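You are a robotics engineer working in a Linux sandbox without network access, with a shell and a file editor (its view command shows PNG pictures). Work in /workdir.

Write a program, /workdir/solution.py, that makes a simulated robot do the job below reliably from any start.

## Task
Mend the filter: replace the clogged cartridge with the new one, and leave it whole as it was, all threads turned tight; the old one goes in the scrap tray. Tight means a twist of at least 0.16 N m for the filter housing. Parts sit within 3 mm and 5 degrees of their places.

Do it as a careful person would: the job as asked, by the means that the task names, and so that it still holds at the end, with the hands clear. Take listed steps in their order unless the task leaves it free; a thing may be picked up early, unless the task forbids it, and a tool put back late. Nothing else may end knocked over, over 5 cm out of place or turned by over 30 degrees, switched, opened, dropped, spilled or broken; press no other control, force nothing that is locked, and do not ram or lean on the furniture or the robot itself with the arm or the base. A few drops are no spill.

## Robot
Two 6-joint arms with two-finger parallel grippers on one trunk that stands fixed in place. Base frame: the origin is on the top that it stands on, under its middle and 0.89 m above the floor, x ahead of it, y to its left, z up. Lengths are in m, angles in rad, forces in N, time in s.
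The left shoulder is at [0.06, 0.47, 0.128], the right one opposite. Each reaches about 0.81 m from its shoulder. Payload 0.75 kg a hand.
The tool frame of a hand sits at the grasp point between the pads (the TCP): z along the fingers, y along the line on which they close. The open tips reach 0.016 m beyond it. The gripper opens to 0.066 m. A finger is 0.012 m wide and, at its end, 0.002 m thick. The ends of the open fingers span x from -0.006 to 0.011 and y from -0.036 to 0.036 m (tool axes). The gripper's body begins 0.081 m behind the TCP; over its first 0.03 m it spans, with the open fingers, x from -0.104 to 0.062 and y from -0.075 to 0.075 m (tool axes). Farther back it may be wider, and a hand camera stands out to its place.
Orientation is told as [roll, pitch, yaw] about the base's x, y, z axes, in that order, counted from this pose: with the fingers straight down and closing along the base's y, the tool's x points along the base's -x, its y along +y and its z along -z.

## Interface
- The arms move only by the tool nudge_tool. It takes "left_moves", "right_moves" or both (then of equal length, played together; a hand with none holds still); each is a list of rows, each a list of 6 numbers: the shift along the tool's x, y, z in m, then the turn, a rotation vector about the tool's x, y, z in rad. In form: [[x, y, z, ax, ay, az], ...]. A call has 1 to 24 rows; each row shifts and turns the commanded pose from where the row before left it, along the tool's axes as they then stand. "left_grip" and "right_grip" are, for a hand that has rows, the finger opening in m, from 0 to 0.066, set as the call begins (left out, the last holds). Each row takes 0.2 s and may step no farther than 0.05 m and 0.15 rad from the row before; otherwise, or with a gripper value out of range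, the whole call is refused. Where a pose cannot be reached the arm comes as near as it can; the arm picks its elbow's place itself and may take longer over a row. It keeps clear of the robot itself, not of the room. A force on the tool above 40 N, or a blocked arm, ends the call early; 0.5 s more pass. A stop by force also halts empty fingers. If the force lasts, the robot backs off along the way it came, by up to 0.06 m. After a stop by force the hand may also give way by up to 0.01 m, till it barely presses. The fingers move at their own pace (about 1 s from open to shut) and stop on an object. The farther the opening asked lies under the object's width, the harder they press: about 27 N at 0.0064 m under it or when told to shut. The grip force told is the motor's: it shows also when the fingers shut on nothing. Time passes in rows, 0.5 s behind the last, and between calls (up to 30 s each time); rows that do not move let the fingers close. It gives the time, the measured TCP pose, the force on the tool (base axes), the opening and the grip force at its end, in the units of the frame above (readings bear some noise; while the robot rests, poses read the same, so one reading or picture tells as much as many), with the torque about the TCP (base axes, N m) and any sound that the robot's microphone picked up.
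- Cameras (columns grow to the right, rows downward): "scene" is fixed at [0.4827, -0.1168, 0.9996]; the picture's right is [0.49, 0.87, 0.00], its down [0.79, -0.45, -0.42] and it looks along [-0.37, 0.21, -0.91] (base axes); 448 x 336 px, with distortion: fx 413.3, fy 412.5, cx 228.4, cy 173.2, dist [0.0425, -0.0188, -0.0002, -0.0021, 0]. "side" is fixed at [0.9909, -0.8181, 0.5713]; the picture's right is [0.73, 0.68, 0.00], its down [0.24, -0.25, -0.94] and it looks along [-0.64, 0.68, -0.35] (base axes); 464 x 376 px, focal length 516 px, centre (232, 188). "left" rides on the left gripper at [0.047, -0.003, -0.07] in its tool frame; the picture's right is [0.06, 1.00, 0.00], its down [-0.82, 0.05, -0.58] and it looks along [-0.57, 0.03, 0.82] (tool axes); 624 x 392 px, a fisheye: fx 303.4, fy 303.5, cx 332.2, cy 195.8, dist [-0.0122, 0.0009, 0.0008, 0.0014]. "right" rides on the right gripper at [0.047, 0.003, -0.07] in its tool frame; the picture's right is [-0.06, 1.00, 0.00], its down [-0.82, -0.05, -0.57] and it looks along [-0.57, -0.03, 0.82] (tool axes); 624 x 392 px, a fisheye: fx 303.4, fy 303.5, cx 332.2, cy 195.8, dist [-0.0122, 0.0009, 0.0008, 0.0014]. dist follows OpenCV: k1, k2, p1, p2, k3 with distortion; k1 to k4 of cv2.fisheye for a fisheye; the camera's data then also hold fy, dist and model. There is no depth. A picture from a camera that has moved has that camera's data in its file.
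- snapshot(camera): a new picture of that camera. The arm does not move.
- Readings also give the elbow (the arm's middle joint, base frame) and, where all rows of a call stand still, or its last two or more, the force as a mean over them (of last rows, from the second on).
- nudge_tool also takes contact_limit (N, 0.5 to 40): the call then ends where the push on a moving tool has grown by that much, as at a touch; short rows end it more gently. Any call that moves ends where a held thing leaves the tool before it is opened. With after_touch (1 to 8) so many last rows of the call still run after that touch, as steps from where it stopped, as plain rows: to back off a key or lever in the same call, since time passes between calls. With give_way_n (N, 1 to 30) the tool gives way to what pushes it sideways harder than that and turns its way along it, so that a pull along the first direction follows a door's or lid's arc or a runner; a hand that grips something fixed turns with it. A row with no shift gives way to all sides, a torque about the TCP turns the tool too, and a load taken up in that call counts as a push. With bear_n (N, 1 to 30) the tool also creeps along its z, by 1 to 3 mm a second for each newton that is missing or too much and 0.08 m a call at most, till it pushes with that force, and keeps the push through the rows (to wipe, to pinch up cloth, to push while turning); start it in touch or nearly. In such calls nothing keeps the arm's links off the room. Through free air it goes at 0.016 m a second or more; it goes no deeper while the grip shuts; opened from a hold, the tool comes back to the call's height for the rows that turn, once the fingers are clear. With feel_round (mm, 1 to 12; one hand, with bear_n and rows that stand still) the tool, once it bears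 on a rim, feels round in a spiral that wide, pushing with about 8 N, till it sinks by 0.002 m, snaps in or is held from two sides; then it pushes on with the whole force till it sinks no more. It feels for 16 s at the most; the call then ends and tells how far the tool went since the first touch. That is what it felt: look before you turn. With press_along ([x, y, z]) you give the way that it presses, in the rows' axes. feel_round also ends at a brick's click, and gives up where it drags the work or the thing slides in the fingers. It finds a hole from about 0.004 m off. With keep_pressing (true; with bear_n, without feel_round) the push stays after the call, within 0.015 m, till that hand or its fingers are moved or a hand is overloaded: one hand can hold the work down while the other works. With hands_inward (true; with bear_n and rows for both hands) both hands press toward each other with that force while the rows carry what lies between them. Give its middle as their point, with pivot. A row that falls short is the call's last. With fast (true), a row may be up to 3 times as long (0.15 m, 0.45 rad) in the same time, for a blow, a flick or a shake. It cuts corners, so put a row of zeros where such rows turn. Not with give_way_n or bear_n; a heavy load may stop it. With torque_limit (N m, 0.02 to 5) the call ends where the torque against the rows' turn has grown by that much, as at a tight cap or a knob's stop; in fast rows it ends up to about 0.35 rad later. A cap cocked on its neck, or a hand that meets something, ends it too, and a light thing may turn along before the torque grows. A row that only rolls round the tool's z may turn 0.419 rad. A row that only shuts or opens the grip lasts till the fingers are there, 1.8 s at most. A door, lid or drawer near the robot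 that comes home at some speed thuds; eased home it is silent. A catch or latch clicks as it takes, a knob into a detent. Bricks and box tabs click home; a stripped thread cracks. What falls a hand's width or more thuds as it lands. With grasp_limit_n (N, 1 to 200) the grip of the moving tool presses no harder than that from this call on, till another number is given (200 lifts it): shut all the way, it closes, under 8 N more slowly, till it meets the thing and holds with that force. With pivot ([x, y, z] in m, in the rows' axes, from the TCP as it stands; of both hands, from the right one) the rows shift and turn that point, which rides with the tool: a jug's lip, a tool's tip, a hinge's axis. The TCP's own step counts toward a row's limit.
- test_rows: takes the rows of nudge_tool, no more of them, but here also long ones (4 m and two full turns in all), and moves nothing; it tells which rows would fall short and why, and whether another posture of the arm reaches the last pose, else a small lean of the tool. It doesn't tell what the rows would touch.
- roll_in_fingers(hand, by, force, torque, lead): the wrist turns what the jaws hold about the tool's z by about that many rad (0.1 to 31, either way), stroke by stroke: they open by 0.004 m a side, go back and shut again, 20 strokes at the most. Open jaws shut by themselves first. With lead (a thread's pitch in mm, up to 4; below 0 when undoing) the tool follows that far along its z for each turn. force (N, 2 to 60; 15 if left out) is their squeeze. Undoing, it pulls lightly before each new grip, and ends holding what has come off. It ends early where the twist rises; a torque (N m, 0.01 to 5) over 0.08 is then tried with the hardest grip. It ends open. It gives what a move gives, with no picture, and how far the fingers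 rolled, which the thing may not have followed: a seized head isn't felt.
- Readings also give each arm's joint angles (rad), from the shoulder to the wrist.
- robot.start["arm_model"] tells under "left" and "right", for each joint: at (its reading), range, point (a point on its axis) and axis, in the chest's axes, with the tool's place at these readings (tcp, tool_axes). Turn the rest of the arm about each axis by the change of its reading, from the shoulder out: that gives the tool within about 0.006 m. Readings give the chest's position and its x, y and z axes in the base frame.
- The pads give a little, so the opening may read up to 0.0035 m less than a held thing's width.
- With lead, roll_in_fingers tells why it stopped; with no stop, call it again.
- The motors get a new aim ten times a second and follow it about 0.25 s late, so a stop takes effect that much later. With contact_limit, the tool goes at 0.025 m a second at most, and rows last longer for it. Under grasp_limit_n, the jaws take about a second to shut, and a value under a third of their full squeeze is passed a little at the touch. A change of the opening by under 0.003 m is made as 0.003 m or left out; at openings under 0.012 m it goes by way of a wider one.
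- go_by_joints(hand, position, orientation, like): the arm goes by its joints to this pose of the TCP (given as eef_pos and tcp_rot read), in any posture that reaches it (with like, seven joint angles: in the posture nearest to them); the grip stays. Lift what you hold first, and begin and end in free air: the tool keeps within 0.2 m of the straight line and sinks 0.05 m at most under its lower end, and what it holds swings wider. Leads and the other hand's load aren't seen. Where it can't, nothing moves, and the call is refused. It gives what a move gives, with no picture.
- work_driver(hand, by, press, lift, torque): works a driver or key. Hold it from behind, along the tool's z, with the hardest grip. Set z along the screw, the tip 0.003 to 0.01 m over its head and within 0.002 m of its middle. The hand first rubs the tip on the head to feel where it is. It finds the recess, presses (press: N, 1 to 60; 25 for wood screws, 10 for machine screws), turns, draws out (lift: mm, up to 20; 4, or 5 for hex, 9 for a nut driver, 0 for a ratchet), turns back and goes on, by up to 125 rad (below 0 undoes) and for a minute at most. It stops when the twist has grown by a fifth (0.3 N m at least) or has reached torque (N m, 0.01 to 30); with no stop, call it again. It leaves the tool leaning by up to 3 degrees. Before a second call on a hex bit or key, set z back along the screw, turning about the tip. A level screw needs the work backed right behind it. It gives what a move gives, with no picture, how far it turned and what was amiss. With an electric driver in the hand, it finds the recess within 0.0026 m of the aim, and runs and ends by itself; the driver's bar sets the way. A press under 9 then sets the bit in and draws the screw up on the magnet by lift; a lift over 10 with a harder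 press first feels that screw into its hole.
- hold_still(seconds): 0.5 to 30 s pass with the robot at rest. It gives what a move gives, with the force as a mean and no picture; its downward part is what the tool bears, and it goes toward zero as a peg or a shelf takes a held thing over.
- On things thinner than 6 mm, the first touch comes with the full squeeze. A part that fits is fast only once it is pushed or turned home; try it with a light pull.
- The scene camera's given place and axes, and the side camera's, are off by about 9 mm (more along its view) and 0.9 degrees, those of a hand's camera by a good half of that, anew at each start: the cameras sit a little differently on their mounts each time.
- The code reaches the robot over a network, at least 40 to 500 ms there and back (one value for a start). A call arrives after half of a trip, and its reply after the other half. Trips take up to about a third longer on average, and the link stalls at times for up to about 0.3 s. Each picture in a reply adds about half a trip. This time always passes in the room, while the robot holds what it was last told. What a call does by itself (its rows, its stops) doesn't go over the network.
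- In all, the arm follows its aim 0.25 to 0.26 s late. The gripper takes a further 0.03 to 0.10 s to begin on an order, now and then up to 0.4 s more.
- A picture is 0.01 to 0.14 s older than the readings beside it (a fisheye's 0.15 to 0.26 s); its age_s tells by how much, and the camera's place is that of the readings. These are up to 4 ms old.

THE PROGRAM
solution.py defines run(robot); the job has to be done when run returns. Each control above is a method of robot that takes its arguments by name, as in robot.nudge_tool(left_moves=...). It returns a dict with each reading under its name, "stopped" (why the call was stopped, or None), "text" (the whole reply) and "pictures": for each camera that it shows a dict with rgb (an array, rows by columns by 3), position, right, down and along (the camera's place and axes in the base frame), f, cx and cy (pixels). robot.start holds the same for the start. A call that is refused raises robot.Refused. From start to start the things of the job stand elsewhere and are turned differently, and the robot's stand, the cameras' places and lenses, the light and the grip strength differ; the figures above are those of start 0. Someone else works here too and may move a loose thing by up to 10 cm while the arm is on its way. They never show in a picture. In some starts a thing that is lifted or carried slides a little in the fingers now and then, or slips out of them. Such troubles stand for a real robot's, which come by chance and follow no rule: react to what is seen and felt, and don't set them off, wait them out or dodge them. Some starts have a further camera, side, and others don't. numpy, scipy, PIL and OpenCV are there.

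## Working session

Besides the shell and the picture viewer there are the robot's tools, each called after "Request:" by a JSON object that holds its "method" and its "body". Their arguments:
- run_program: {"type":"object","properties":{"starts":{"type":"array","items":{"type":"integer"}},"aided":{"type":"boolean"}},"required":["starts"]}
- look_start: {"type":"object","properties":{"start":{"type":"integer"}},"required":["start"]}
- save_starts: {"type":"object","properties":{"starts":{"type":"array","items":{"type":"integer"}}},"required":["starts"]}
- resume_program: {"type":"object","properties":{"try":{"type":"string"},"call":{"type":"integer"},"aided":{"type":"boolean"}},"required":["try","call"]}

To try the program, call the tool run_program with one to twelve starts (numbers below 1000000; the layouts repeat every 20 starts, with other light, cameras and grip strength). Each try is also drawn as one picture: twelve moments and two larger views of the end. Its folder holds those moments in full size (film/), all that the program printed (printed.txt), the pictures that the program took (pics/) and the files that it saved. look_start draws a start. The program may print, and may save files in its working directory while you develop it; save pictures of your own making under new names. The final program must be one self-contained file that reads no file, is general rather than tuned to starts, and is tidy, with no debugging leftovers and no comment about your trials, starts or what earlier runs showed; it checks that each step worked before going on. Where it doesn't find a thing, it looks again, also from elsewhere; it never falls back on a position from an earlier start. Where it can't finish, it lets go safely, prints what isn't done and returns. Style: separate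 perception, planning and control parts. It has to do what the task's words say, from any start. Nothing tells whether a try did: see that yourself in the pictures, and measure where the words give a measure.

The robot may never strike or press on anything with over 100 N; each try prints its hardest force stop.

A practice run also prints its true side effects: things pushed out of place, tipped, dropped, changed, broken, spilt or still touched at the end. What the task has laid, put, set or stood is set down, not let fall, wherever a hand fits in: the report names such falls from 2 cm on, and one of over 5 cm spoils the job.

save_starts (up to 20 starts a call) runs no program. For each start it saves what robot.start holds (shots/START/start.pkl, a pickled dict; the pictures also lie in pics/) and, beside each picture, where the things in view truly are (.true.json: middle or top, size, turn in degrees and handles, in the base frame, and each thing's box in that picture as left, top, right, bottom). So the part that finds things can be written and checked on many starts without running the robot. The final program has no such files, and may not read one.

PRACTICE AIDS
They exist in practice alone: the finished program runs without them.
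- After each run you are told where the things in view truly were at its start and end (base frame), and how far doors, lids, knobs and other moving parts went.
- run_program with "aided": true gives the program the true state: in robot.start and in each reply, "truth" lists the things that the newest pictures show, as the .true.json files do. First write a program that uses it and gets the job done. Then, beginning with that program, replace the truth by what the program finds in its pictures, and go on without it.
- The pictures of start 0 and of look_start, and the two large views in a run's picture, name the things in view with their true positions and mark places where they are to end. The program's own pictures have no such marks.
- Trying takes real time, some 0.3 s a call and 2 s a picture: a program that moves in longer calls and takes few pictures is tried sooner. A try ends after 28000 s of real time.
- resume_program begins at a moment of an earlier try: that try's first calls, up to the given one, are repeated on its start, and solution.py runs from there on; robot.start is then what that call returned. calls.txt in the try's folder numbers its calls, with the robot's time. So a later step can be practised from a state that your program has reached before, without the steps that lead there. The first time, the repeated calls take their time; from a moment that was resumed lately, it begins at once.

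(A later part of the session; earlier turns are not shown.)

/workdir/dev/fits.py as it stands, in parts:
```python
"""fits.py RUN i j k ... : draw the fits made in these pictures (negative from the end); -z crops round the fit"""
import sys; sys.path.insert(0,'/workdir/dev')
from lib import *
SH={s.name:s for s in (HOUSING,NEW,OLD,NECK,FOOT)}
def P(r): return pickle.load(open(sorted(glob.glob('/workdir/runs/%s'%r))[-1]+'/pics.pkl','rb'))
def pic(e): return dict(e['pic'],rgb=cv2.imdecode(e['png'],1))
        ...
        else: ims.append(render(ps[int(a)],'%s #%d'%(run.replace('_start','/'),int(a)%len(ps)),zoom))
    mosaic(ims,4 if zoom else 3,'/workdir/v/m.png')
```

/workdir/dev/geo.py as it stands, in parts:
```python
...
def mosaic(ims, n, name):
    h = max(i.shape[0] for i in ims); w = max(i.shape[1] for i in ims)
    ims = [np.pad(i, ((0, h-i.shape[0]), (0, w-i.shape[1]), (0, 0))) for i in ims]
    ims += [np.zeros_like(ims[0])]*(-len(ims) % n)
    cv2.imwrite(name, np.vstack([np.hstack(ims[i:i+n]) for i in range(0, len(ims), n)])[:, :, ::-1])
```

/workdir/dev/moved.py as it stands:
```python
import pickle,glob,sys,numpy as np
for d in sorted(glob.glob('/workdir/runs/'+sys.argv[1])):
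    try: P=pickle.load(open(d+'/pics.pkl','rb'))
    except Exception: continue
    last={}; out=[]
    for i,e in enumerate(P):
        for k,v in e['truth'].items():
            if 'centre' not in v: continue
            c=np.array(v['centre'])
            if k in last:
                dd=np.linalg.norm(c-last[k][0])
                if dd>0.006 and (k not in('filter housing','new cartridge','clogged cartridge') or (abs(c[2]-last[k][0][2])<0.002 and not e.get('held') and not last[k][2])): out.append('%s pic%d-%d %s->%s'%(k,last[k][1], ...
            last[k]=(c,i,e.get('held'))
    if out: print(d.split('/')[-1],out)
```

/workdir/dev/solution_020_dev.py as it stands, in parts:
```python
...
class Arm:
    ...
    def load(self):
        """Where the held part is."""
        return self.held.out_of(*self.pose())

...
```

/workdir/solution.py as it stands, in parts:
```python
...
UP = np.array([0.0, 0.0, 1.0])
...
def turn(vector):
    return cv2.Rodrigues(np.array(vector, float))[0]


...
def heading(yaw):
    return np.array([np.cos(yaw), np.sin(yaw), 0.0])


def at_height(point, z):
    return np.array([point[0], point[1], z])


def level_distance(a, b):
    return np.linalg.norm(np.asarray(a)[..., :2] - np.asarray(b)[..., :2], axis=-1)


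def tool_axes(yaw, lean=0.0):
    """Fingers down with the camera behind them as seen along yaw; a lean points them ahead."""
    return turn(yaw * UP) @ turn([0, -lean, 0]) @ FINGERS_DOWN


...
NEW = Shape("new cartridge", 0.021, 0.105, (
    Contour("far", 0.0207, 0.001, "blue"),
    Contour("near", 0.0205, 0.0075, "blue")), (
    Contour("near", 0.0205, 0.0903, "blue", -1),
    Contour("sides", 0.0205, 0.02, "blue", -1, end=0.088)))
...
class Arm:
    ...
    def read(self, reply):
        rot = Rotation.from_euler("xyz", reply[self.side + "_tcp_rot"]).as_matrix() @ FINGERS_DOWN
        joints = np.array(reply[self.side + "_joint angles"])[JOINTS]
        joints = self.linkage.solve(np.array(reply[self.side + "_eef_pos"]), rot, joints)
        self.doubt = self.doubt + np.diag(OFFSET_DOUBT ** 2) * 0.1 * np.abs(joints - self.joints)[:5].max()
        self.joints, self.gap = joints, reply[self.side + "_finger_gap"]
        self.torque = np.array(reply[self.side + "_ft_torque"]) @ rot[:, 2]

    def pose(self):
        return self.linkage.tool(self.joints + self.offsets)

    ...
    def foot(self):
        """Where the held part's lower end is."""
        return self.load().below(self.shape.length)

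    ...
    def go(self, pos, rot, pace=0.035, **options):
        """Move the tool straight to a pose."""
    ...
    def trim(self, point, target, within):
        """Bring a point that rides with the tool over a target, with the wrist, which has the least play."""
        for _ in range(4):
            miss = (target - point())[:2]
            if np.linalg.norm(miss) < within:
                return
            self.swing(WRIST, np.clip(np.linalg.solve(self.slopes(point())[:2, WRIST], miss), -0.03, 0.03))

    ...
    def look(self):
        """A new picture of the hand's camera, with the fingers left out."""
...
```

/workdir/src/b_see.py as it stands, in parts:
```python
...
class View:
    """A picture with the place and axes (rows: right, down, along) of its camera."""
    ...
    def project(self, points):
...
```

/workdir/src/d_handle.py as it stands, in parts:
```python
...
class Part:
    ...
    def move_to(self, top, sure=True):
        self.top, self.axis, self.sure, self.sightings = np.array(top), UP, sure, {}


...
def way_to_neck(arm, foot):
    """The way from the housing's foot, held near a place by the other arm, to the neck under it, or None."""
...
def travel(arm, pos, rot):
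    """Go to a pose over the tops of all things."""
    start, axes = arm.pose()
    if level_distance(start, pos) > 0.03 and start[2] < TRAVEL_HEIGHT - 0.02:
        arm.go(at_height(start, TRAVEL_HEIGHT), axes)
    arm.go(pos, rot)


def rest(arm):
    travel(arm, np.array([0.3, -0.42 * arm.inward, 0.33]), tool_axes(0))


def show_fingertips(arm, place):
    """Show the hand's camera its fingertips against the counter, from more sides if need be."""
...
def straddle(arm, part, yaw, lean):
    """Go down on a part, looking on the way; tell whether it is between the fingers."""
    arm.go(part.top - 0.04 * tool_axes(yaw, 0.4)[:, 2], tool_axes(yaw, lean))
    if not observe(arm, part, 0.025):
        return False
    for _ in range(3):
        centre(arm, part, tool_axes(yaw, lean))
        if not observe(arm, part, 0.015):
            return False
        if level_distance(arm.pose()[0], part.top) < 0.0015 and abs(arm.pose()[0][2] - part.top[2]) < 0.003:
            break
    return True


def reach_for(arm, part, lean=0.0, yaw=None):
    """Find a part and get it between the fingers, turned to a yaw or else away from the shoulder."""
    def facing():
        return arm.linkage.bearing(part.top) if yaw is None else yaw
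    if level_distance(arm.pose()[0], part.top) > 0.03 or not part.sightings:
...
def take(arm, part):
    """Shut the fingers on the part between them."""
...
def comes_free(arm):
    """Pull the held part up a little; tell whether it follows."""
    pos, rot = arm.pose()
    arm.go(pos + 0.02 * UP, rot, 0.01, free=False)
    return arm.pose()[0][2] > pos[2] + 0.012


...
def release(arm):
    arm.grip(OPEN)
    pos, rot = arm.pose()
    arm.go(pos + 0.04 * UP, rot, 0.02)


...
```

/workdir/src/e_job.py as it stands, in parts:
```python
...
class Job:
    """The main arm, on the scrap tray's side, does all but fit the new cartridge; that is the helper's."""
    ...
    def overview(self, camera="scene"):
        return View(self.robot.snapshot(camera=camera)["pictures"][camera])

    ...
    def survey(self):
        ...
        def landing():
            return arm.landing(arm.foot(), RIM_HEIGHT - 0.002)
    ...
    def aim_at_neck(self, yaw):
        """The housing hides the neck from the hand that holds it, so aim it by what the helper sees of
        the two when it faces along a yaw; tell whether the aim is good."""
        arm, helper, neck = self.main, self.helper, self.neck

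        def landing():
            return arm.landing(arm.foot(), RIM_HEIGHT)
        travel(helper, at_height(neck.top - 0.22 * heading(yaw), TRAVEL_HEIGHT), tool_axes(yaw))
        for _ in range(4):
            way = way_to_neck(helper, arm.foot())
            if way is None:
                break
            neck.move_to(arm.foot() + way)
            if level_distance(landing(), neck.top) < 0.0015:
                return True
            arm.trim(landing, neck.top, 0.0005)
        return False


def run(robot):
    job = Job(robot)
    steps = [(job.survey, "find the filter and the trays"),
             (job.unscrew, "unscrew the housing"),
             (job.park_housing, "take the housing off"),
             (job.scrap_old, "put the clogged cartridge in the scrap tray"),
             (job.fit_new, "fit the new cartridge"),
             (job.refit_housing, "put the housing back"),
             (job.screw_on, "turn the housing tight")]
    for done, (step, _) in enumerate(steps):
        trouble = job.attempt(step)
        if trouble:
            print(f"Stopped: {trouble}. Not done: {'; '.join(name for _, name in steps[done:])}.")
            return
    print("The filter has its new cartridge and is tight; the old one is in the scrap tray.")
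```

```bash
cd /workdir; python3 dev/land.py '022_*' 2>/dev/null | cut -c1-150; grep -h WAY runs/022_start{11,21,15,17,24,26}/trace.txt | cut -c1-120; sed -n '/===== fit_new/,$p' runs/022_start25/trace.txt | head -50 | cut -c1-200; grep -h SLIP runs/0*/trace.txt | cut -c1-250
```

```text
022_start11  r off(out,side) [0.7 2.8] tilt 1 | tcp drift [1.1 0.4] foot drift [-3.8 -0.1] z 48.9->34.4 Fz 6.8 | after z 0.102 tilt 0 | neck-cart [-4.
022_start15  l off(out,side) [-1.2 -1.1] tilt 1 | tcp drift [ 1.3 -0.1] foot drift [-3.3 -0.3] z 48.0->34.6 Fz 2.3 | after z 0.102 tilt 0 | neck-cart 
022_start17  l off(out,side) [1.7 0.2] tilt 1 | tcp drift [ 0.7 -1.8] foot drift [-3.9 -1.8] z 47.7->32.0 Fz 2.1 | after z 0.102 tilt 0 | neck-cart [-
022_start21  l off(out,side) [3.5 0.3] tilt 1 | tcp drift [ 4.4 -0.4] foot drift [ 1.3 -0.8] z 48.2->34.4 Fz 6.2 | after z 0.102 tilt 0 | neck-cart [ 
022_start24  l off(out,side) [2.7 0.7] tilt 0 | tcp drift [-0.  -0.2] foot drift [-4.8  0. ] z 46.8->32.9 Fz 6.7 | after z 0.102 tilt 0 | neck-cart [-
022_start26  l off(out,side) [0.1 0.5] tilt 2 | tcp drift [ 1.7 -0.5] foot drift [-2.7 -0.7] z 49.3->32.4 Fz 4.5 | after z 0.102 tilt 0 | neck-cart [1
022_start27  r off(out,side) [ 2.7 -1.2] tilt 1 | tcp drift [ 6.9 -0.7] foot drift [ 5.1 -1.1] z 50.9->36.9 Fz 3.4 | after z 0.102 tilt 0 | neck-cart 
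022_start28  l off(out,side) [0.3 0.4] tilt 0 | tcp drift [ 0.6 -0.4] foot drift [-4.2 -0.6] z 46.4->34.2 Fz 3.1 | after z 0.102 tilt 0 | neck-cart [ 
022_start29  r off(out,side) [-1.  -0.3] tilt 1 | tcp drift [1.1 0.6] foot drift [-3.3  1.2] z 47.9->34.7 Fz 2.2 | after z 0.102 tilt 0 | neck-cart [ 
022_start30  r off(out,side) [ 1.  -0.1] tilt 1 | tcp drift [ 0.  -0.1] foot drift [-5.4  0.2] z 49.7->33.5 Fz 3.4 | after z 0.102 tilt 0 | neck-cart 
022_start32  l off(out,side) [ 0.4 -1.6] tilt 0 | tcp drift [ 2.1 -1.9] foot drift [-0.5 -3.1] z 45.7->38.3 Fz 8.9 | after z 0.102 tilt 0 | neck-cart 
   WAY [-3.6, -1.2, -15.0] housing ([0.181, -0.014, 0.118], 1) cartridge ([0.179, -0.013, 0.078], 0)
   WAY [0.5, -2.8, -11.9] housing ([0.178, -0.012, 0.117], 2) cartridge ([0.179, -0.013, 0.078], 0)
   WAY [-3.4, 0.1, -14.9] housing ([0.14, 0.036, 0.118], 1) cartridge ([0.138, 0.034, 0.078], 0)
   WAY [1.4, 1.4, -11.4] housing ([0.138, 0.032, 0.117], 2) cartridge ([0.138, 0.034, 0.078], 0)
   WAY [-1.0, 3.2, -11.2] housing ([0.14, 0.031, 0.117], 2) cartridge ([0.138, 0.034, 0.078], 0)
   WAY [-3.0, 1.1, -16.9] housing ([0.213, 0.028, 0.119], 0) cartridge ([0.213, 0.027, 0.078], 0)
   WAY [0.2, 4.1, -11.8] housing ([0.21, 0.026, 0.117], 1) cartridge ([0.213, 0.027, 0.078], 0)
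   WAY [-2.4, 0.4, -11.0] housing ([0.213, 0.028, 0.116], 1) cartridge ([0.213, 0.027, 0.078], 0)
   WAY [-0.7, 1.2, -11.0] housing ([0.212, 0.028, 0.115], 1) cartridge ([0.213, 0.027, 0.078], 0)
   WAY [-1.1, -2.5, -12.8] housing ([0.143, -0.015, 0.118], 1) cartridge ([0.142, -0.017, 0.078], 0)
   WAY [0.3, 0.4, -10.7] housing ([0.143, -0.018, 0.118], 1) cartridge ([0.142, -0.017, 0.078], 0)
   WAY [-1.7, -0.3, -13.4] housing ([0.157, 0.028, 0.117], 0) cartridge ([0.158, 0.026, 0.078], 0)
   WAY [0.5, 3.4, -11.2] housing ([0.156, 0.025, 0.117], 1) cartridge ([0.158, 0.026, 0.078], 0)
   WAY [1.5, 0.4, -10.3] housing ([0.156, 0.025, 0.117], 1) cartridge ([0.158, 0.026, 0.078], 0)
   WAY [1.4, 1.3, -10.2] housing ([0.157, 0.024, 0.116], 1) cartridge ([0.158, 0.026, 0.078], 0)
   WAY [0.8, 4.6, -10.4] housing ([0.157, 0.022, 0.116], 1) cartridge ([0.158, 0.026, 0.078], 0)
   WAY [-1.1, 2.0, -9.8] housing ([0.159, 0.024, 0.116], 1) cartridge ([0.158, 0.026, 0.078], 0)
   WAY [0.7, -0.7, -15.4] housing ([0.188, 0.036, 0.12], 1) cartridge ([0.188, 0.034, 0.078], 0)
   WAY [-0.7, 2.0, -12.3] housing ([0.188, 0.034, 0.119], 2) cartridge ([0.188, 0.034, 0.078], 0)
===== fit_new call 133
#135 t266 r show_fingertips/travel/go n36   p [76.3, -243.5, 247.7] gap 66.1 Fz -4.3 Tz 0.11  
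   seat right 0.95 [0.2, -4.6, 2.3]
#138 t275 r spot/travel/go n36   p [43.8, -204.0, 249.8] gap 66.1 Fz -4.2 Tz -0.09  
   pic30 fit new cartridge r0.04 sup 0.16 top [76.2, -241.0, 115.4] d [-3.8, -37.0, 6.4] ax [-5.8 -4.1] T [0.034, -0.246, 0.057] tilt 0 yaw -85.0 err [47.5, 8.8, 6.3]
   pic30 fit new cartridge r0.14 sup 0.83 top [28.6, -241.2, 113.1] d [-51.4, -37.2, 4.1] ax [-0.1 -0.1] T [0.034, -0.246, 0.057] tilt 0 yaw -85.0 err [-5.3, 4.9, 3.6]
      offs [0, 2, 3, 1, -2, 0] doubt 1.0 4.8
#140 t279 r reach_for/straddle/go n9   p [15.1, -240.1, 146.0] gap 66.1 Fz 4.0 Tz -0.07  
   pic31 fit new cartridge r0.025 sup 0.89 top [27.2, -244.7, 107.2] d [-1.4, -2.9, -1.8] ax [-0.1 -0.4] T [0.034, -0.246, 0.057] tilt 0 yaw -85.0 err [-6.7, 1.7, -2.3]
      offs [0, -5, -2, 5, 18, 1] doubt 0.5 1.8
#142 t282 r straddle/centre/go n8   p [28.7, -249.2, 110.0] gap 66.1 Fz 3.7 Tz 0.11  
#143 t284 r straddle/centre/trim n4   p [28.4, -248.0, 108.4] gap 66.1 Fz 2.8 Tz 0.07  
   pic32 fit new cartridge r0.015 sup 0.85 top [28.3, -247.6, 110.4] d [0.1, 0.4, 1.4] ax [-0.1  0.1] T [0.034, -0.246, 0.057] tilt 0 yaw -85.0 err [-5.7, -1.7, 0.9]
      offs [0, -7, 4, 3, 16, 2] doubt 0.4 1.0
#145 t287 r fit_new/take/grip n1 0  p [28.9, -249.2, 107.1] gap 40.6 Fz 1.6 Tz 0.13  
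#146 t289.1 SLIP the new cartridge has slipped out of the fingers [27.7, -251.8, 208.6]  stopped in row 6 (right hand): the held thing left the tool; the commanded pose is now the measured one []
!!!!! TROUBLE the new cartridge has slipped out of the fingers
#147 t290 l attempt/free_hands/grip n1 0.066  p [302.0, 421.8, 330.8] gap 66.1 Fz -1.3 Tz 0.02  
#148 t292 l attempt/free_hands/go n4   p [302.0, 421.8, 330.8] gap 66.1 Fz -1.9 Tz 0.02  ['heard: thud']
#149 t294 r let_go/release/grip n1 0.066  p [27.7, -251.8, 208.6] gap 65.8 Fz -0.7 Tz 0.06  
#150 t296 r let_go/release/go n8   p [24.6, -251.1, 248.6] gap 65.8 Fz -5.2 Tz 0.14  
#151 t297 r attempt/free_hands/grip n1 0.066  p [24.5, -251.0, 248.7] gap 65.8 Fz -4.2 Tz 0.06  
#152 t299 r attempt/free_hands/go n5   p [24.4, -250.8, 250.1] gap 65.8 Fz -5.0 Tz 0.10  
===== fit_new call 152
#153 t301 r spot/travel/go n6   p [-7.2, -251.2, 249.9] gap 65.8 Fz -2.8 Tz -0.05  
   pic33 fit new cartridge r0.04 sup 0.15 top [-6.4, -268.8, 119.4] d [-34.1, -17.1, 10.4] ax [-0. -0.] T [0.154, -0.2, -0.869] tilt 90 yaw -161.0 err [-160.4, -68.8, 935.9]
   pic33 fit new cartridge r0.14 sup 0.15 top [-6.4, -268.8, 119.4] d [-34.1, -17.1, 10.4] ax [-0. -0.] T [0.154, -0.2, -0.869] tilt 90 yaw -161.0 err [-160.4, -68.8, 935.9]
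#155 t305 r spot/travel/go n8   p [-82.2, -253.0, 249.7] gap 65.8 Fz -5.1 Tz -0.13  
   pic34 fit new cartridge r0.04 sup 0.15 top [50.5, -258.1, 96.7] d [22.8, -6.3, -12.3] ax [ 3.  -2.8] T [0.154, -0.2, -0.869] tilt 90 yaw -161.0 err [-106.2, -55.5, 913.3]
   pic34 fit new cartridge r0.14 sup 0.15 top [-33.1, -268.0, 123.0] d [-60.9, -16.2, 14.0] ax [-0.  0.] T [0.154, -0.2, -0.869] tilt 90 yaw -161.0 err [-187.1, -68.0, 939.5]
#157 t309 r spot/travel/go n9   p [-22.1, -331.4, 252.3] gap 65.8 Fz 2.5 Tz 0.10  
   pic35 fit new cartridge r0.04 sup 0.14 top [-11.3, -293.8, 106.4] d [-39.1, -42.0, -2.6] ax [ 1.4 -2.6] T [0.154, -0.2, -0.869] tilt 90 yaw -161.0 err [-166.6, -91.4, 923.0]
   pic35 fit new cartridge r0.14 sup 0.16 top [-13.5, -294.3, 117.8] d [-41.3, -42.5, 8.8] ax [-1.3 -1.8] T [0.154, -0.2, -0.869] tilt 90 yaw -161.0 err [-166.3, -92.6, 934.3]
#159 t314 r spot/travel/go n11   p [-21.4, -171.4, 246.7] gap 65.8 Fz -4.1 Tz 0.12  
   pic36 fit new cartridge r0.04 sup 0.16 top [69.7, -235.5, 94.4] d [41.9, 16.3, -14.6] ax [-0.  -1.3] T [0.154, -0.2, -0.869] tilt 90 yaw -161.0 err [-84.3, -34.3, 910.9]
   pic36 fit new cartridge r0.14 sup 0.15 top [70.2, -235.8, 93.7] d [42.4, 16.0, -15.3] ax [-0.  -1.3] T [0.154, -0.2, -0.869] tilt 90 yaw -161.0 err [-83.8, -34.6, 910.3]
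#161 t318 r spot/travel/go n10   p [67.0, -251.9, 253.2] gap 65.8 Fz 4.0 Tz 0.15  
   pic37 fit new cartridge r0.04 sup 0.09 top [26.3, -230.4, 113.2] d [-1.4, 21.4, 4.2] ax [-0.  0.] T [0.154, -0.2, -0.869] tilt 90 yaw -161.0 err [-127.7, -30.4, 929.7]
   pic37 fit new cartridge r0.14 sup 0.15 top [84.8, -219.7, 98.9] d [57.0, 32.0, -10.1] ax [-1.5 -0.1] T [0.154, -0.2, -0.869] tilt 90 yaw -161.0 err [-67.9, -19.7, 915.4]
!!!!! TROUBLE the new cartridge can't be found
#163 t321 l attempt/free_hands/grip n1 0.066  p [302.1, 421.9, 331.0] gap 66.1 Fz -0.2 Tz 0.01  
#164 t323 l attempt/free_hands/go n4   p [302.1, 421.9, 331.0] gap 66.1 Fz -1.4 Tz 0.07  
#165 t324 r attempt/free_hands/grip n1 0.066  p [67.1, -252.6, 252.9] gap 65.8 Fz 1.8 Tz 0.10  
#166 t325 r attempt/free_hands/go n4   p [67.1, -252.7, 252.8] gap 65.8 Fz 2.0 Tz 0.09  
===== fit_new call 166
#167 t328 r spot/travel/go n8   p [-7.8, -251.8, 247.7] gap 65.8 Fz -3.7 Tz -0.11  
   pic38 fit new cartridge r0.04 sup 0.15 top [-6.6, -269.4, 117.7] d [-34.4, -17.6, 8.7] ax [0.  0.1] T [0.154, -0.2, -0.869] tilt 90 yaw -161.0 err [-160.6, -69.5, 934.2]
   pic38 fit new cartridge r0.14 sup 0.14 top [-5.8, -270.6, 111.5] d [-33.5, -18.8, 2.5] ax [0. 0.] T [0.154, -0.2, -0.869] tilt 90 yaw -161.0 err [-159.8, -70.6, 928.0]
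#169 t332 r spot/travel/go n8   p [-82.3, -252.1, 248.9] gap 65.8 Fz -4.6 Tz -0.12  
   pic39 fit new cartridge r0.04 sup 0.16 top [35.7, -262.9, 104.9] d [7.9, -11.1, -4.1] ax [-0.2  0.1] T [0.154, -0.2, -0.869] tilt 90 yaw -161.0 err [-118.2, -62.9, 921.4]
#137 t239.1 SLIP the new cartridge has slipped out of the fingers [41.8, -252.6, 177.8]  stopped in row 5 (right hand): the held thing left the tool; the commanded pose is now the measured one []
#150 t279.8 SLIP the new cartridge has slipped out of the fingers [108.9, 284.6, 228.7]  stopped in row 7 (left hand): the held thing left the tool; the commanded pose is now the measured one []
#202 t375.0 SLIP the housing has slipped out of the fingers [243.4, -124.5, 214.6]  stopped in row 8 (right hand): the held thing left the tool; the commanded pose is now the measured one []
#184 t320.0 SLIP the housing has slipped out of the fingers [332.3, 198.5, 203.2]  stopped in row 10 (left hand): the held thing left the tool; the commanded pose is now the measured one []
#146 t289.1 SLIP the new cartridge has slipped out of the fingers [27.7, -251.8, 208.6]  stopped in row 6 (right hand): the held thing left the tool; the commanded pose is now the measured one []
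```

View /workdir/runs/022_start25/film.png

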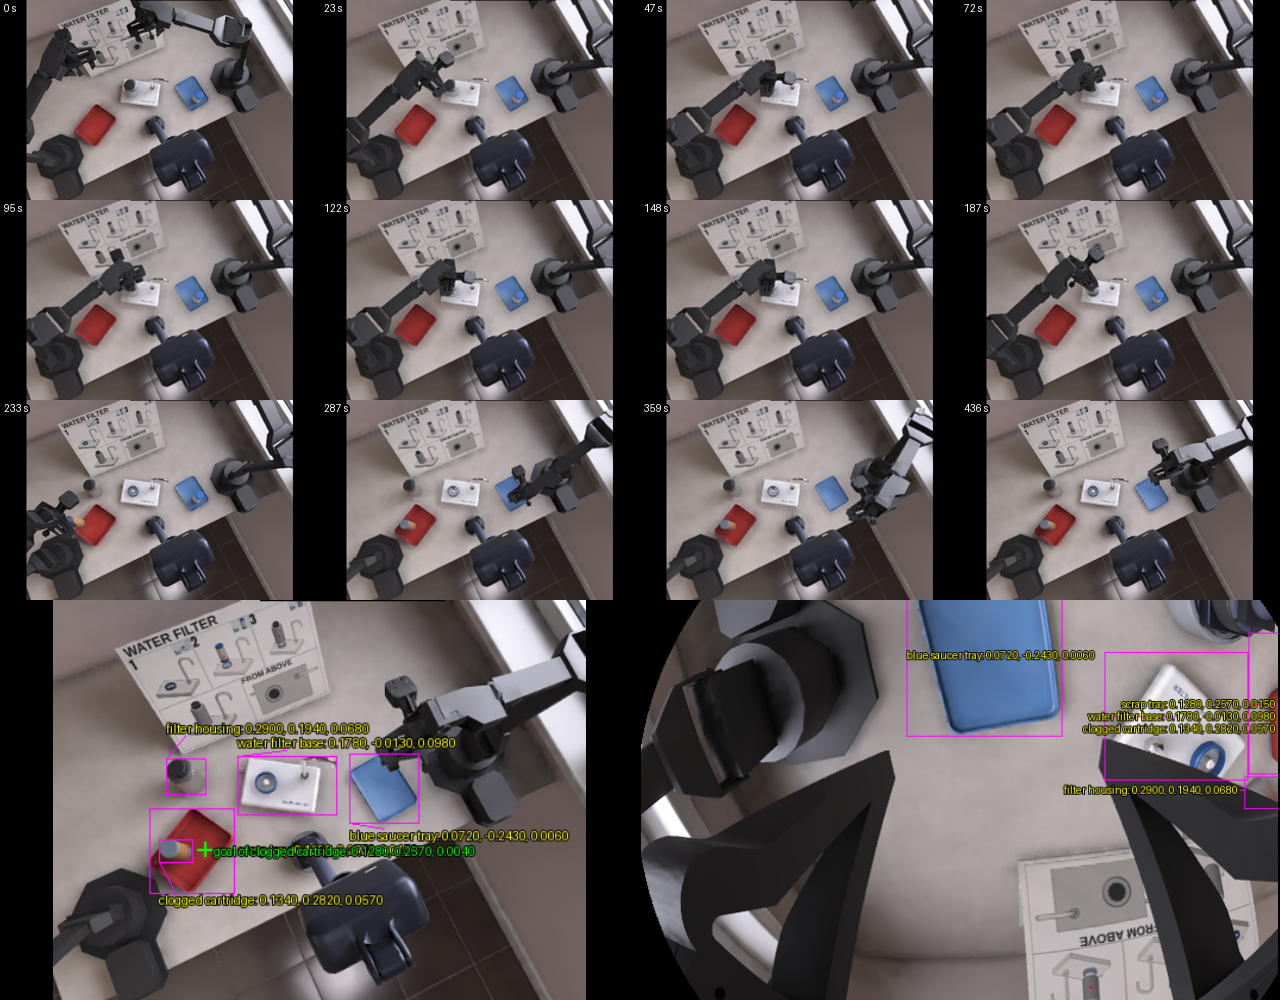

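```bash
cd /workdir; python3 dev/moved.py '022_*' | tail; python3 - <<'E'
s=open('src/e_job.py').read()
old=s[s.index("        for _ in range(4):\n            way = way_to_neck"):s.index("def run(robot)")]
s=s.replace(old,'''        for _ in range(3):
            way = way_to_neck(helper, arm.foot())
            if way is None:
                return False
            neck.move_to(arm.foot() + way)
            miss = level_distance(landing(), neck.top)
            arm.trim(landing, neck.top, 0.0008)
            if miss < 0.003:
                break
        return True


''').replace("tell whether the aim is good","tell whether it saw them")
open('src/e_job.py','w').write(s)
s=open('src/d_handle.py').read()
s=s.replace("return arm.pose()[0][2] > pos[2] + 0.012","return arm.pose()[0][2] > pos[2] + 0.009")
open('src/d_handle.py','w').write(s)
E
cat build.sh; cat > dev/exp_topple.py <<'E'

# ---- practice only: lay the new cartridge down somewhere, and take pictures of it
def _exp(robot):
    job = Job(robot); job.survey()
    arm, new = job.helper, job.parts[NEW]
    rng = np.random.default_rng(int(abs(robot.start["left_eef_pos"][0] * 1e5 + robot.start["right_eef_pos"][1] * 1e6)))
    tray = new.top.copy()
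    show_fingertips(arm, new.top)
    reach_for(arm, new, 0.1, 0.0 if level_distance(new.top, arm.linkage.shoulder) < 0.35 else None)
    take(arm, new)
    arm.go(arm.pose()[0] + 0.06 * UP, arm.pose()[1])
    where = at_height(tray + (rng.uniform(-0.02, 0.02, 3) if rng.random() < 0.5 else [0.13, 0.06 * arm.inward, 0]), 0.125)
    yaw = rng.uniform(-np.pi, np.pi)
    arm.go(at_height(where, 0.17), tool_axes(0, 0.1))
    arm.go(where - 0.012 * UP, turn(0.6 * heading(yaw)) @ tool_axes(0, 0.1))
    release(arm)
    travel(arm, at_height(where, 0.25) - [0.04, 0, 0], tool_axes(0)); arm.look()
    travel(arm, at_height(where, 0.25), tool_axes(1.3 * arm.inward)); arm.look()
    rest(arm); job.overview()
_run0 = _exp
E
./build.sh dev; cat dev/exp_topple.py >> solution.py
```

```text
022_start32 ['filter housing pic52-53 [0.159 0.033 0.116]->[0.16  0.026 0.116]']
#!/bin/bash
# build.sh [dev]
cd /workdir
cat src/[a-z]_*.py > solution.py
if [ "$1" = dev ]; then cat dev/tail.py $2 >> solution.py; fi
python3 -m py_compile solution.py && wc -l solution.py
1286 solution.py
```

Request:
{"method": "run_program", "body": {"starts": [0,1,2,3,4,5,6,7,8,9,10,25], "aided": true}}

```text
start 0: the program ran to its end; ended at 105 s after 43 calls; force stops 0; side effects: none; picture: runs/023_start0/film.png
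truly, at the start (base frame, m): water filter base middle [0.204, 0.009, 0.098], turned 99.0 degrees; new cartridge middle [0.124, 0.279, 0.057], turned 98.0 degrees; filter housing middle [0.212, -0.037, 0.093], turned 99.0 degrees; scrap top [0.075, -0.234, 0.004], turned 81.0 degrees; scrap tray middle [0.075, -0.234, 0.015], turned 81.0 degrees; blue saucer tray middle [0.086, 0.273, 0.006], turned 98.0 degrees
truly, at the end (base frame, m): water filter base middle [0.204, 0.009, 0.098], turned 99.0 degrees; new cartridge middle [0.212, 0.183, 0.021], turned 79.0 degrees; filter housing middle [0.212, -0.037, 0.093], turned 99.0 degrees; scrap top [0.075, -0.234, 0.004], turned 81.0 degrees; scrap tray middle [0.075, -0.234, 0.015], turned 81.0 degrees; blue saucer tray middle [0.086, 0.273, 0.006], turned 98.0 degrees
calls 43 pics 15 t 104.7

start 1: the program ran to its end; ended at 82 s after 39 calls; force stops 0; side effects: none; picture: runs/023_start1/film.png
truly, at the start (base frame, m): water filter base middle [0.148, -0.011, 0.098], turned -77.0 degrees; new cartridge middle [0.042, -0.251, 0.057], turned -97.0 degrees; filter housing middle [0.138, 0.034, 0.093], turned -77.0 degrees; scrap top [0.121, 0.268, 0.004], turned -68.0 degrees; water filter leaflet middle [0.368, -0.096, 0.133], turned -93.0 degrees; scrap tray middle [0.121, 0.268, 0.015], turned -68.0 degrees; blue saucer tray middle [0.079, -0.255, 0.006], turned -97.0 degrees
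truly, at the end (base frame, m): water filter base middle [0.148, -0.011, 0.098], turned -77.0 degrees; new cartridge middle [0.052, -0.249, 0.025], turned -14.0 degrees; filter housing middle [0.138, 0.034, 0.093], turned -77.0 degrees; scrap top [0.121, 0.268, 0.004], turned -68.0 degrees; water filter leaflet middle [0.368, -0.096, 0.133], turned -93.0 degrees; scrap tray middle [0.121, 0.268, 0.015], turned -68.0 degrees; blue saucer tray middle [0.079, -0.255, 0.006], turned -97.0 degrees
calls 39 pics 12 t 81.9

start 2: the program ran to its end; ended at 80 s after 35 calls; force stops 0; side effects: none; picture: runs/023_start2/film.png
truly, at the start (base frame, m): water filter base middle [0.187, -0.016, 0.098], turned -121.0 degrees; new cartridge middle [0.153, -0.269, 0.057], turned -86.0 degrees; filter housing middle [0.211, 0.023, 0.093], turned -121.0 degrees; scrap top [0.196, 0.263, 0.004], turned -63.0 degrees; water filter leaflet middle [0.471, -0.077, 0.133], turned -79.0 degrees; scrap tray middle [0.196, 0.263, 0.015], turned -63.0 degrees; blue saucer tray middle [0.191, -0.266, 0.006], turned -86.0 degrees
truly, at the end (base frame, m): water filter base middle [0.187, -0.016, 0.098], turned -121.0 degrees; new cartridge middle [0.22, -0.274, 0.025], turned -124.0 degrees; filter housing middle [0.211, 0.023, 0.093], turned -121.0 degrees; scrap top [0.196, 0.263, 0.004], turned -63.0 degrees; scrap tray middle [0.196, 0.263, 0.015], turned -63.0 degrees; water filter leaflet middle [0.471, -0.077, 0.133], turned -79.0 degrees; blue saucer tray middle [0.192, -0.266, 0.006], turned -86.0 degrees
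calls 35 pics 10 t 80.0

start 3: the program ran to its end; ended at 77 s after 34 calls; force stops 0; side effects: none; picture: runs/023_start3/film.png
truly, at the start (base frame, m): water filter base middle [0.266, -0.043, 0.098], turned -78.0 degrees; new cartridge middle [0.08, -0.284, 0.057], turned -119.0 degrees; filter housing middle [0.257, 0.002, 0.093], turned -78.0 degrees; scrap top [0.081, 0.223, 0.004], turned -70.0 degrees; water filter leaflet middle [0.494, -0.124, 0.133], turned -94.0 degrees; blue saucer tray middle [0.113, -0.303, 0.006], turned -119.0 degrees; scrap tray middle [0.081, 0.223, 0.015], turned -70.0 degrees
truly, at the end (base frame, m): water filter base middle [0.266, -0.043, 0.098], turned -78.0 degrees; new cartridge middle [0.096, -0.305, 0.025], turned -78.0 degrees; filter housing middle [0.257, 0.002, 0.093], turned -78.0 degrees; scrap top [0.081, 0.223, 0.004], turned -70.0 degrees; water filter leaflet middle [0.494, -0.124, 0.133], turned -94.0 degrees; scrap tray middle [0.081, 0.223, 0.015], turned -70.0 degrees; blue saucer tray middle [0.113, -0.303, 0.006], turned -119.0 degrees
calls 34 pics 10 t 76.8

start 4: the program ran to its end; ended at 91 s after 37 calls; force stops 0; side effects: none; picture: runs/023_start4/film.png
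truly, at the start (base frame, m): water filter base middle [0.171, -0.019, 0.098], turned -74.0 degrees; new cartridge middle [0.043, -0.297, 0.057], turned -80.0 degrees; filter housing middle [0.158, 0.026, 0.093], turned -74.0 degrees; scrap top [0.044, 0.25, 0.004], turned -71.0 degrees; water filter leaflet middle [0.452, -0.06, 0.133], turned -72.0 degrees; blue saucer tray middle [0.08, -0.291, 0.006], turned -80.0 degrees; scrap tray middle [0.044, 0.25, 0.015], turned -71.0 degrees
truly, at the end (base frame, m): water filter base middle [0.171, -0.019, 0.098], turned -74.0 degrees; new cartridge middle [0.062, -0.309, 0.025], turned 78.0 degrees; filter housing middle [0.158, 0.026, 0.093], turned -74.0 degrees; scrap top [0.044, 0.25, 0.004], turned -71.0 degrees; scrap tray middle [0.044, 0.25, 0.015], turned -71.0 degrees; water filter leaflet middle [0.452, -0.06, 0.133], turned -72.0 degrees; blue saucer tray middle [0.08, -0.291, 0.006], turned -80.0 degrees
calls 37 pics 11 t 90.5

start 5: the program ran to its end; ended at 78 s after 36 calls; force stops 0; side effects: none; picture: runs/023_start5/film.png
truly, at the start (base frame, m): water filter base middle [0.178, -0.013, 0.098], turned -123.0 degrees; new cartridge middle [0.034, -0.246, 0.057], turned -85.0 degrees; filter housing middle [0.203, 0.026, 0.093], turned -123.0 degrees; scrap top [0.128, 0.257, 0.004], turned -61.0 degrees; water filter leaflet middle [0.463, -0.021, 0.133], turned -91.0 degrees; scrap tray middle [0.128, 0.257, 0.015], turned -61.0 degrees; blue saucer tray middle [0.072, -0.243, 0.006], turned -85.0 degrees
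truly, at the end (base frame, m): water filter base middle [0.178, -0.013, 0.098], turned -123.0 degrees; new cartridge middle [0.134, -0.238, 0.025], turned -175.0 degrees; filter housing middle [0.203, 0.026, 0.093], turned -123.0 degrees; scrap top [0.128, 0.257, 0.004], turned -61.0 degrees; scrap tray middle [0.128, 0.257, 0.015], turned -61.0 degrees; water filter leaflet middle [0.463, -0.021, 0.133], turned -91.0 degrees; blue saucer tray middle [0.073, -0.245, 0.006], turned -85.0 degrees
calls 36 pics 11 t 77.4

start 6: the program ran to its end; ended at 81 s after 35 calls; force stops 0; side effects: none; picture: runs/023_start6/film.png
truly, at the start (base frame, m): water filter base middle [0.175, -0.009, 0.098], turned -107.0 degrees; new cartridge middle [0.06, -0.271, 0.057], turned -111.0 degrees; filter housing middle [0.188, 0.035, 0.093], turned -107.0 degrees; scrap top [0.151, 0.252, 0.004], turned -60.0 degrees; water filter leaflet middle [0.424, -0.112, 0.133], turned -97.0 degrees; scrap tray middle [0.151, 0.252, 0.015], turned -60.0 degrees; blue saucer tray middle [0.095, -0.284, 0.006], turned -111.0 degrees
truly, at the end (base frame, m): water filter base middle [0.175, -0.009, 0.098], turned -107.0 degrees; new cartridge middle [0.039, -0.305, 0.029], turned -41.0 degrees; filter housing middle [0.188, 0.035, 0.093], turned -107.0 degrees; scrap top [0.151, 0.252, 0.004], turned -60.0 degrees; scrap tray middle [0.151, 0.252, 0.015], turned -60.0 degrees; water filter leaflet middle [0.424, -0.112, 0.133], turned -97.0 degrees; blue saucer tray middle [0.095, -0.284, 0.006], turned -111.0 degrees
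calls 35 pics 11 t 81.1

start 7: the program ran to its end; ended at 83 s after 35 calls; force stops 0; side effects: wf new on the floor; picture: runs/023_start7/film.png
truly, at the start (base frame, m): water filter base middle [0.185, 0.029, 0.098], turned 99.0 degrees; new cartridge middle [0.176, 0.265, 0.057], turned 75.0 degrees; filter housing middle [0.192, -0.016, 0.093], turned 99.0 degrees; scrap top [0.074, -0.234, 0.004], turned 93.0 degrees; scrap tray middle [0.074, -0.234, 0.015], turned 93.0 degrees; blue saucer tray middle [0.14, 0.274, 0.006], turned 75.0 degrees
truly, at the end (base frame, m): water filter base middle [0.185, 0.029, 0.098], turned 99.0 degrees; new cartridge middle [1.596, 0.201, -0.869], turned -176.0 degrees; filter housing middle [0.192, -0.016, 0.093], turned 99.0 degrees; scrap top [0.074, -0.234, 0.004], turned 93.0 degrees; scrap tray middle [0.074, -0.234, 0.015], turned 93.0 degrees; blue saucer tray middle [0.14, 0.274, 0.006], turned 75.0 degrees; water filter leaflet middle [-0.197, -0.019, 0.133], turned 85.0 degrees
calls 35 pics 11 t 82.4

start 8: the program ran to its end; ended at 87 s after 33 calls; force stops 0; side effects: none; picture: runs/023_start8/film.png
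truly, at the start (base frame, m): water filter base middle [0.262, -0.024, 0.098], turned -82.0 degrees; new cartridge middle [0.155, -0.275, 0.057], turned -120.0 degrees; filter housing middle [0.255, 0.022, 0.093], turned -82.0 degrees; scrap top [0.171, 0.239, 0.004], turned -92.0 degrees; water filter leaflet middle [0.492, -0.077, 0.133], turned -88.0 degrees; blue saucer tray middle [0.188, -0.294, 0.006], turned -120.0 degrees; scrap tray middle [0.171, 0.239, 0.015], turned -92.0 degrees
truly, at the end (base frame, m): water filter base middle [0.262, -0.024, 0.098], turned -82.0 degrees; new cartridge middle [0.183, -0.261, 0.025], turned -138.0 degrees; filter housing middle [0.255, 0.022, 0.093], turned -82.0 degrees; scrap top [0.171, 0.239, 0.004], turned -92.0 degrees; scrap tray middle [0.171, 0.239, 0.015], turned -92.0 degrees; water filter leaflet middle [0.492, -0.077, 0.133], turned -88.0 degrees; blue saucer tray middle [0.188, -0.294, 0.006], turned -120.0 degrees
calls 33 pics 10 t 85.9

start 9: the program ran to its end; ended at 102 s after 45 calls; force stops 0; side effects: none; picture: runs/023_start9/film.png
truly, at the start (base frame, m): water filter base middle [0.142, 0.04, 0.098], turned 95.0 degrees; new cartridge middle [0.109, 0.282, 0.057], turned 78.0 degrees; filter housing middle [0.146, -0.006, 0.093], turned 95.0 degrees; scrap top [0.147, -0.257, 0.004], turned 77.0 degrees; scrap tray middle [0.147, -0.257, 0.015], turned 77.0 degrees; blue saucer tray middle [0.072, 0.289, 0.006], turned 78.0 degrees
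truly, at the end (base frame, m): water filter base middle [0.142, 0.04, 0.098], turned 95.0 degrees; new cartridge middle [0.18, 0.222, 0.026], turned 80.0 degrees; filter housing middle [0.146, -0.006, 0.093], turned 95.0 degrees; scrap top [0.147, -0.257, 0.004], turned 77.0 degrees; scrap tray middle [0.147, -0.257, 0.015], turned 77.0 degrees; water filter leaflet middle [-0.208, 0.044, 0.133], turned 99.0 degrees; blue saucer tray middle [0.071, 0.29, 0.006], turned 78.0 degrees
calls 45 pics 15 t 101.7

start 10: the program ran to its end; ended at 104 s after 43 calls; force stops 0; side effects: none; picture: runs/023_start10/film.png
truly, at the start (base frame, m): water filter base middle [0.184, 0.032, 0.098], turned 106.0 degrees; new cartridge middle [0.161, 0.271, 0.057], turned 97.0 degrees; filter housing middle [0.197, -0.012, 0.093], turned 106.0 degrees; scrap top [0.058, -0.241, 0.004], turned 100.0 degrees; blue saucer tray middle [0.123, 0.266, 0.006], turned 97.0 degrees; scrap tray middle [0.058, -0.241, 0.015], turned 100.0 degrees
truly, at the end (base frame, m): water filter base middle [0.184, 0.032, 0.098], turned 106.0 degrees; new cartridge middle [0.124, 0.35, 0.021], turned -82.0 degrees; filter housing middle [0.197, -0.012, 0.093], turned 106.0 degrees; scrap top [0.058, -0.241, 0.004], turned 100.0 degrees; scrap tray middle [0.058, -0.241, 0.015], turned 100.0 degrees; water filter leaflet middle [-0.184, 0.008, 0.133], turned 82.0 degrees; blue saucer tray middle [0.123, 0.266, 0.006], turned 97.0 degrees
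calls 43 pics 15 t 103.5

start 25: the program ran to its end; ended at 86 s after 34 calls; force stops 0; side effects: none; picture: runs/023_start25/film.png
truly, at the start (base frame, m): water filter base middle [0.178, -0.013, 0.098], turned -123.0 degrees; new cartridge middle [0.034, -0.246, 0.057], turned -85.0 degrees; filter housing middle [0.203, 0.026, 0.093], turned -123.0 degrees; scrap top [0.128, 0.257, 0.004], turned -61.0 degrees; water filter leaflet middle [0.463, -0.021, 0.133], turned -91.0 degrees; scrap tray middle [0.128, 0.257, 0.015], turned -61.0 degrees; blue saucer tray middle [0.072, -0.243, 0.006], turned -85.0 degrees
truly, at the end (base frame, m): water filter base middle [0.178, -0.013, 0.098], turned -123.0 degrees; new cartridge middle [0.084, -0.217, 0.029], turned 2.0 degrees; filter housing middle [0.203, 0.026, 0.093], turned -123.0 degrees; scrap top [0.128, 0.257, 0.004], turned -61.0 degrees; scrap tray middle [0.128, 0.257, 0.015], turned -61.0 degrees; water filter leaflet middle [0.463, -0.021, 0.133], turned -91.0 degrees; blue saucer tray middle [0.073, -0.243, 0.006], turned -85.0 degrees
calls 34 pics 10 t 85.7
```

```bash
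cd /workdir; cat > dev/lying.py <<'E'
import sys; sys.path.insert(0,'/workdir/dev')
from fits import *
ims=[]
for r in sorted(glob.glob('/workdir/runs/'+sys.argv[1])):
    ps=pickle.load(open(r+'/pics.pkl','rb'))
    for e in (ps[-3],ps[-1]):
        t=e['truth'].get(sys.argv[2])
        if not t: continue
        p=pic(e); c=View(p).project(np.array(t['centre'])); h=(90 if e['cam']!='scene' else 45)
        im=cv2.warpAffine(p['rgb'],np.array([[130/h,0,130-c[0]*130/h],[0,130/h,130-c[1]*130/h]]),(260,260),flags=cv2.INTER_CUBIC)
        cv2.putText(im,r.split('_')[-1],(3,14),0,.5,(255,255,0),1); ims.append(im)
print(t)
mosaic(ims,6,'/workdir/v/m.png')
E
python3 dev/lying.py '023_*' 'new cartridge'
```

```text
{'name': 'new cartridge', 'centre': [0.18, 0.222, 0.026], 'size': [0.042, 0.042, 0.105], 'yaw': 80.0, 'tilt': 82, 'foot_top_z': [-0.002, 0.054]}
```

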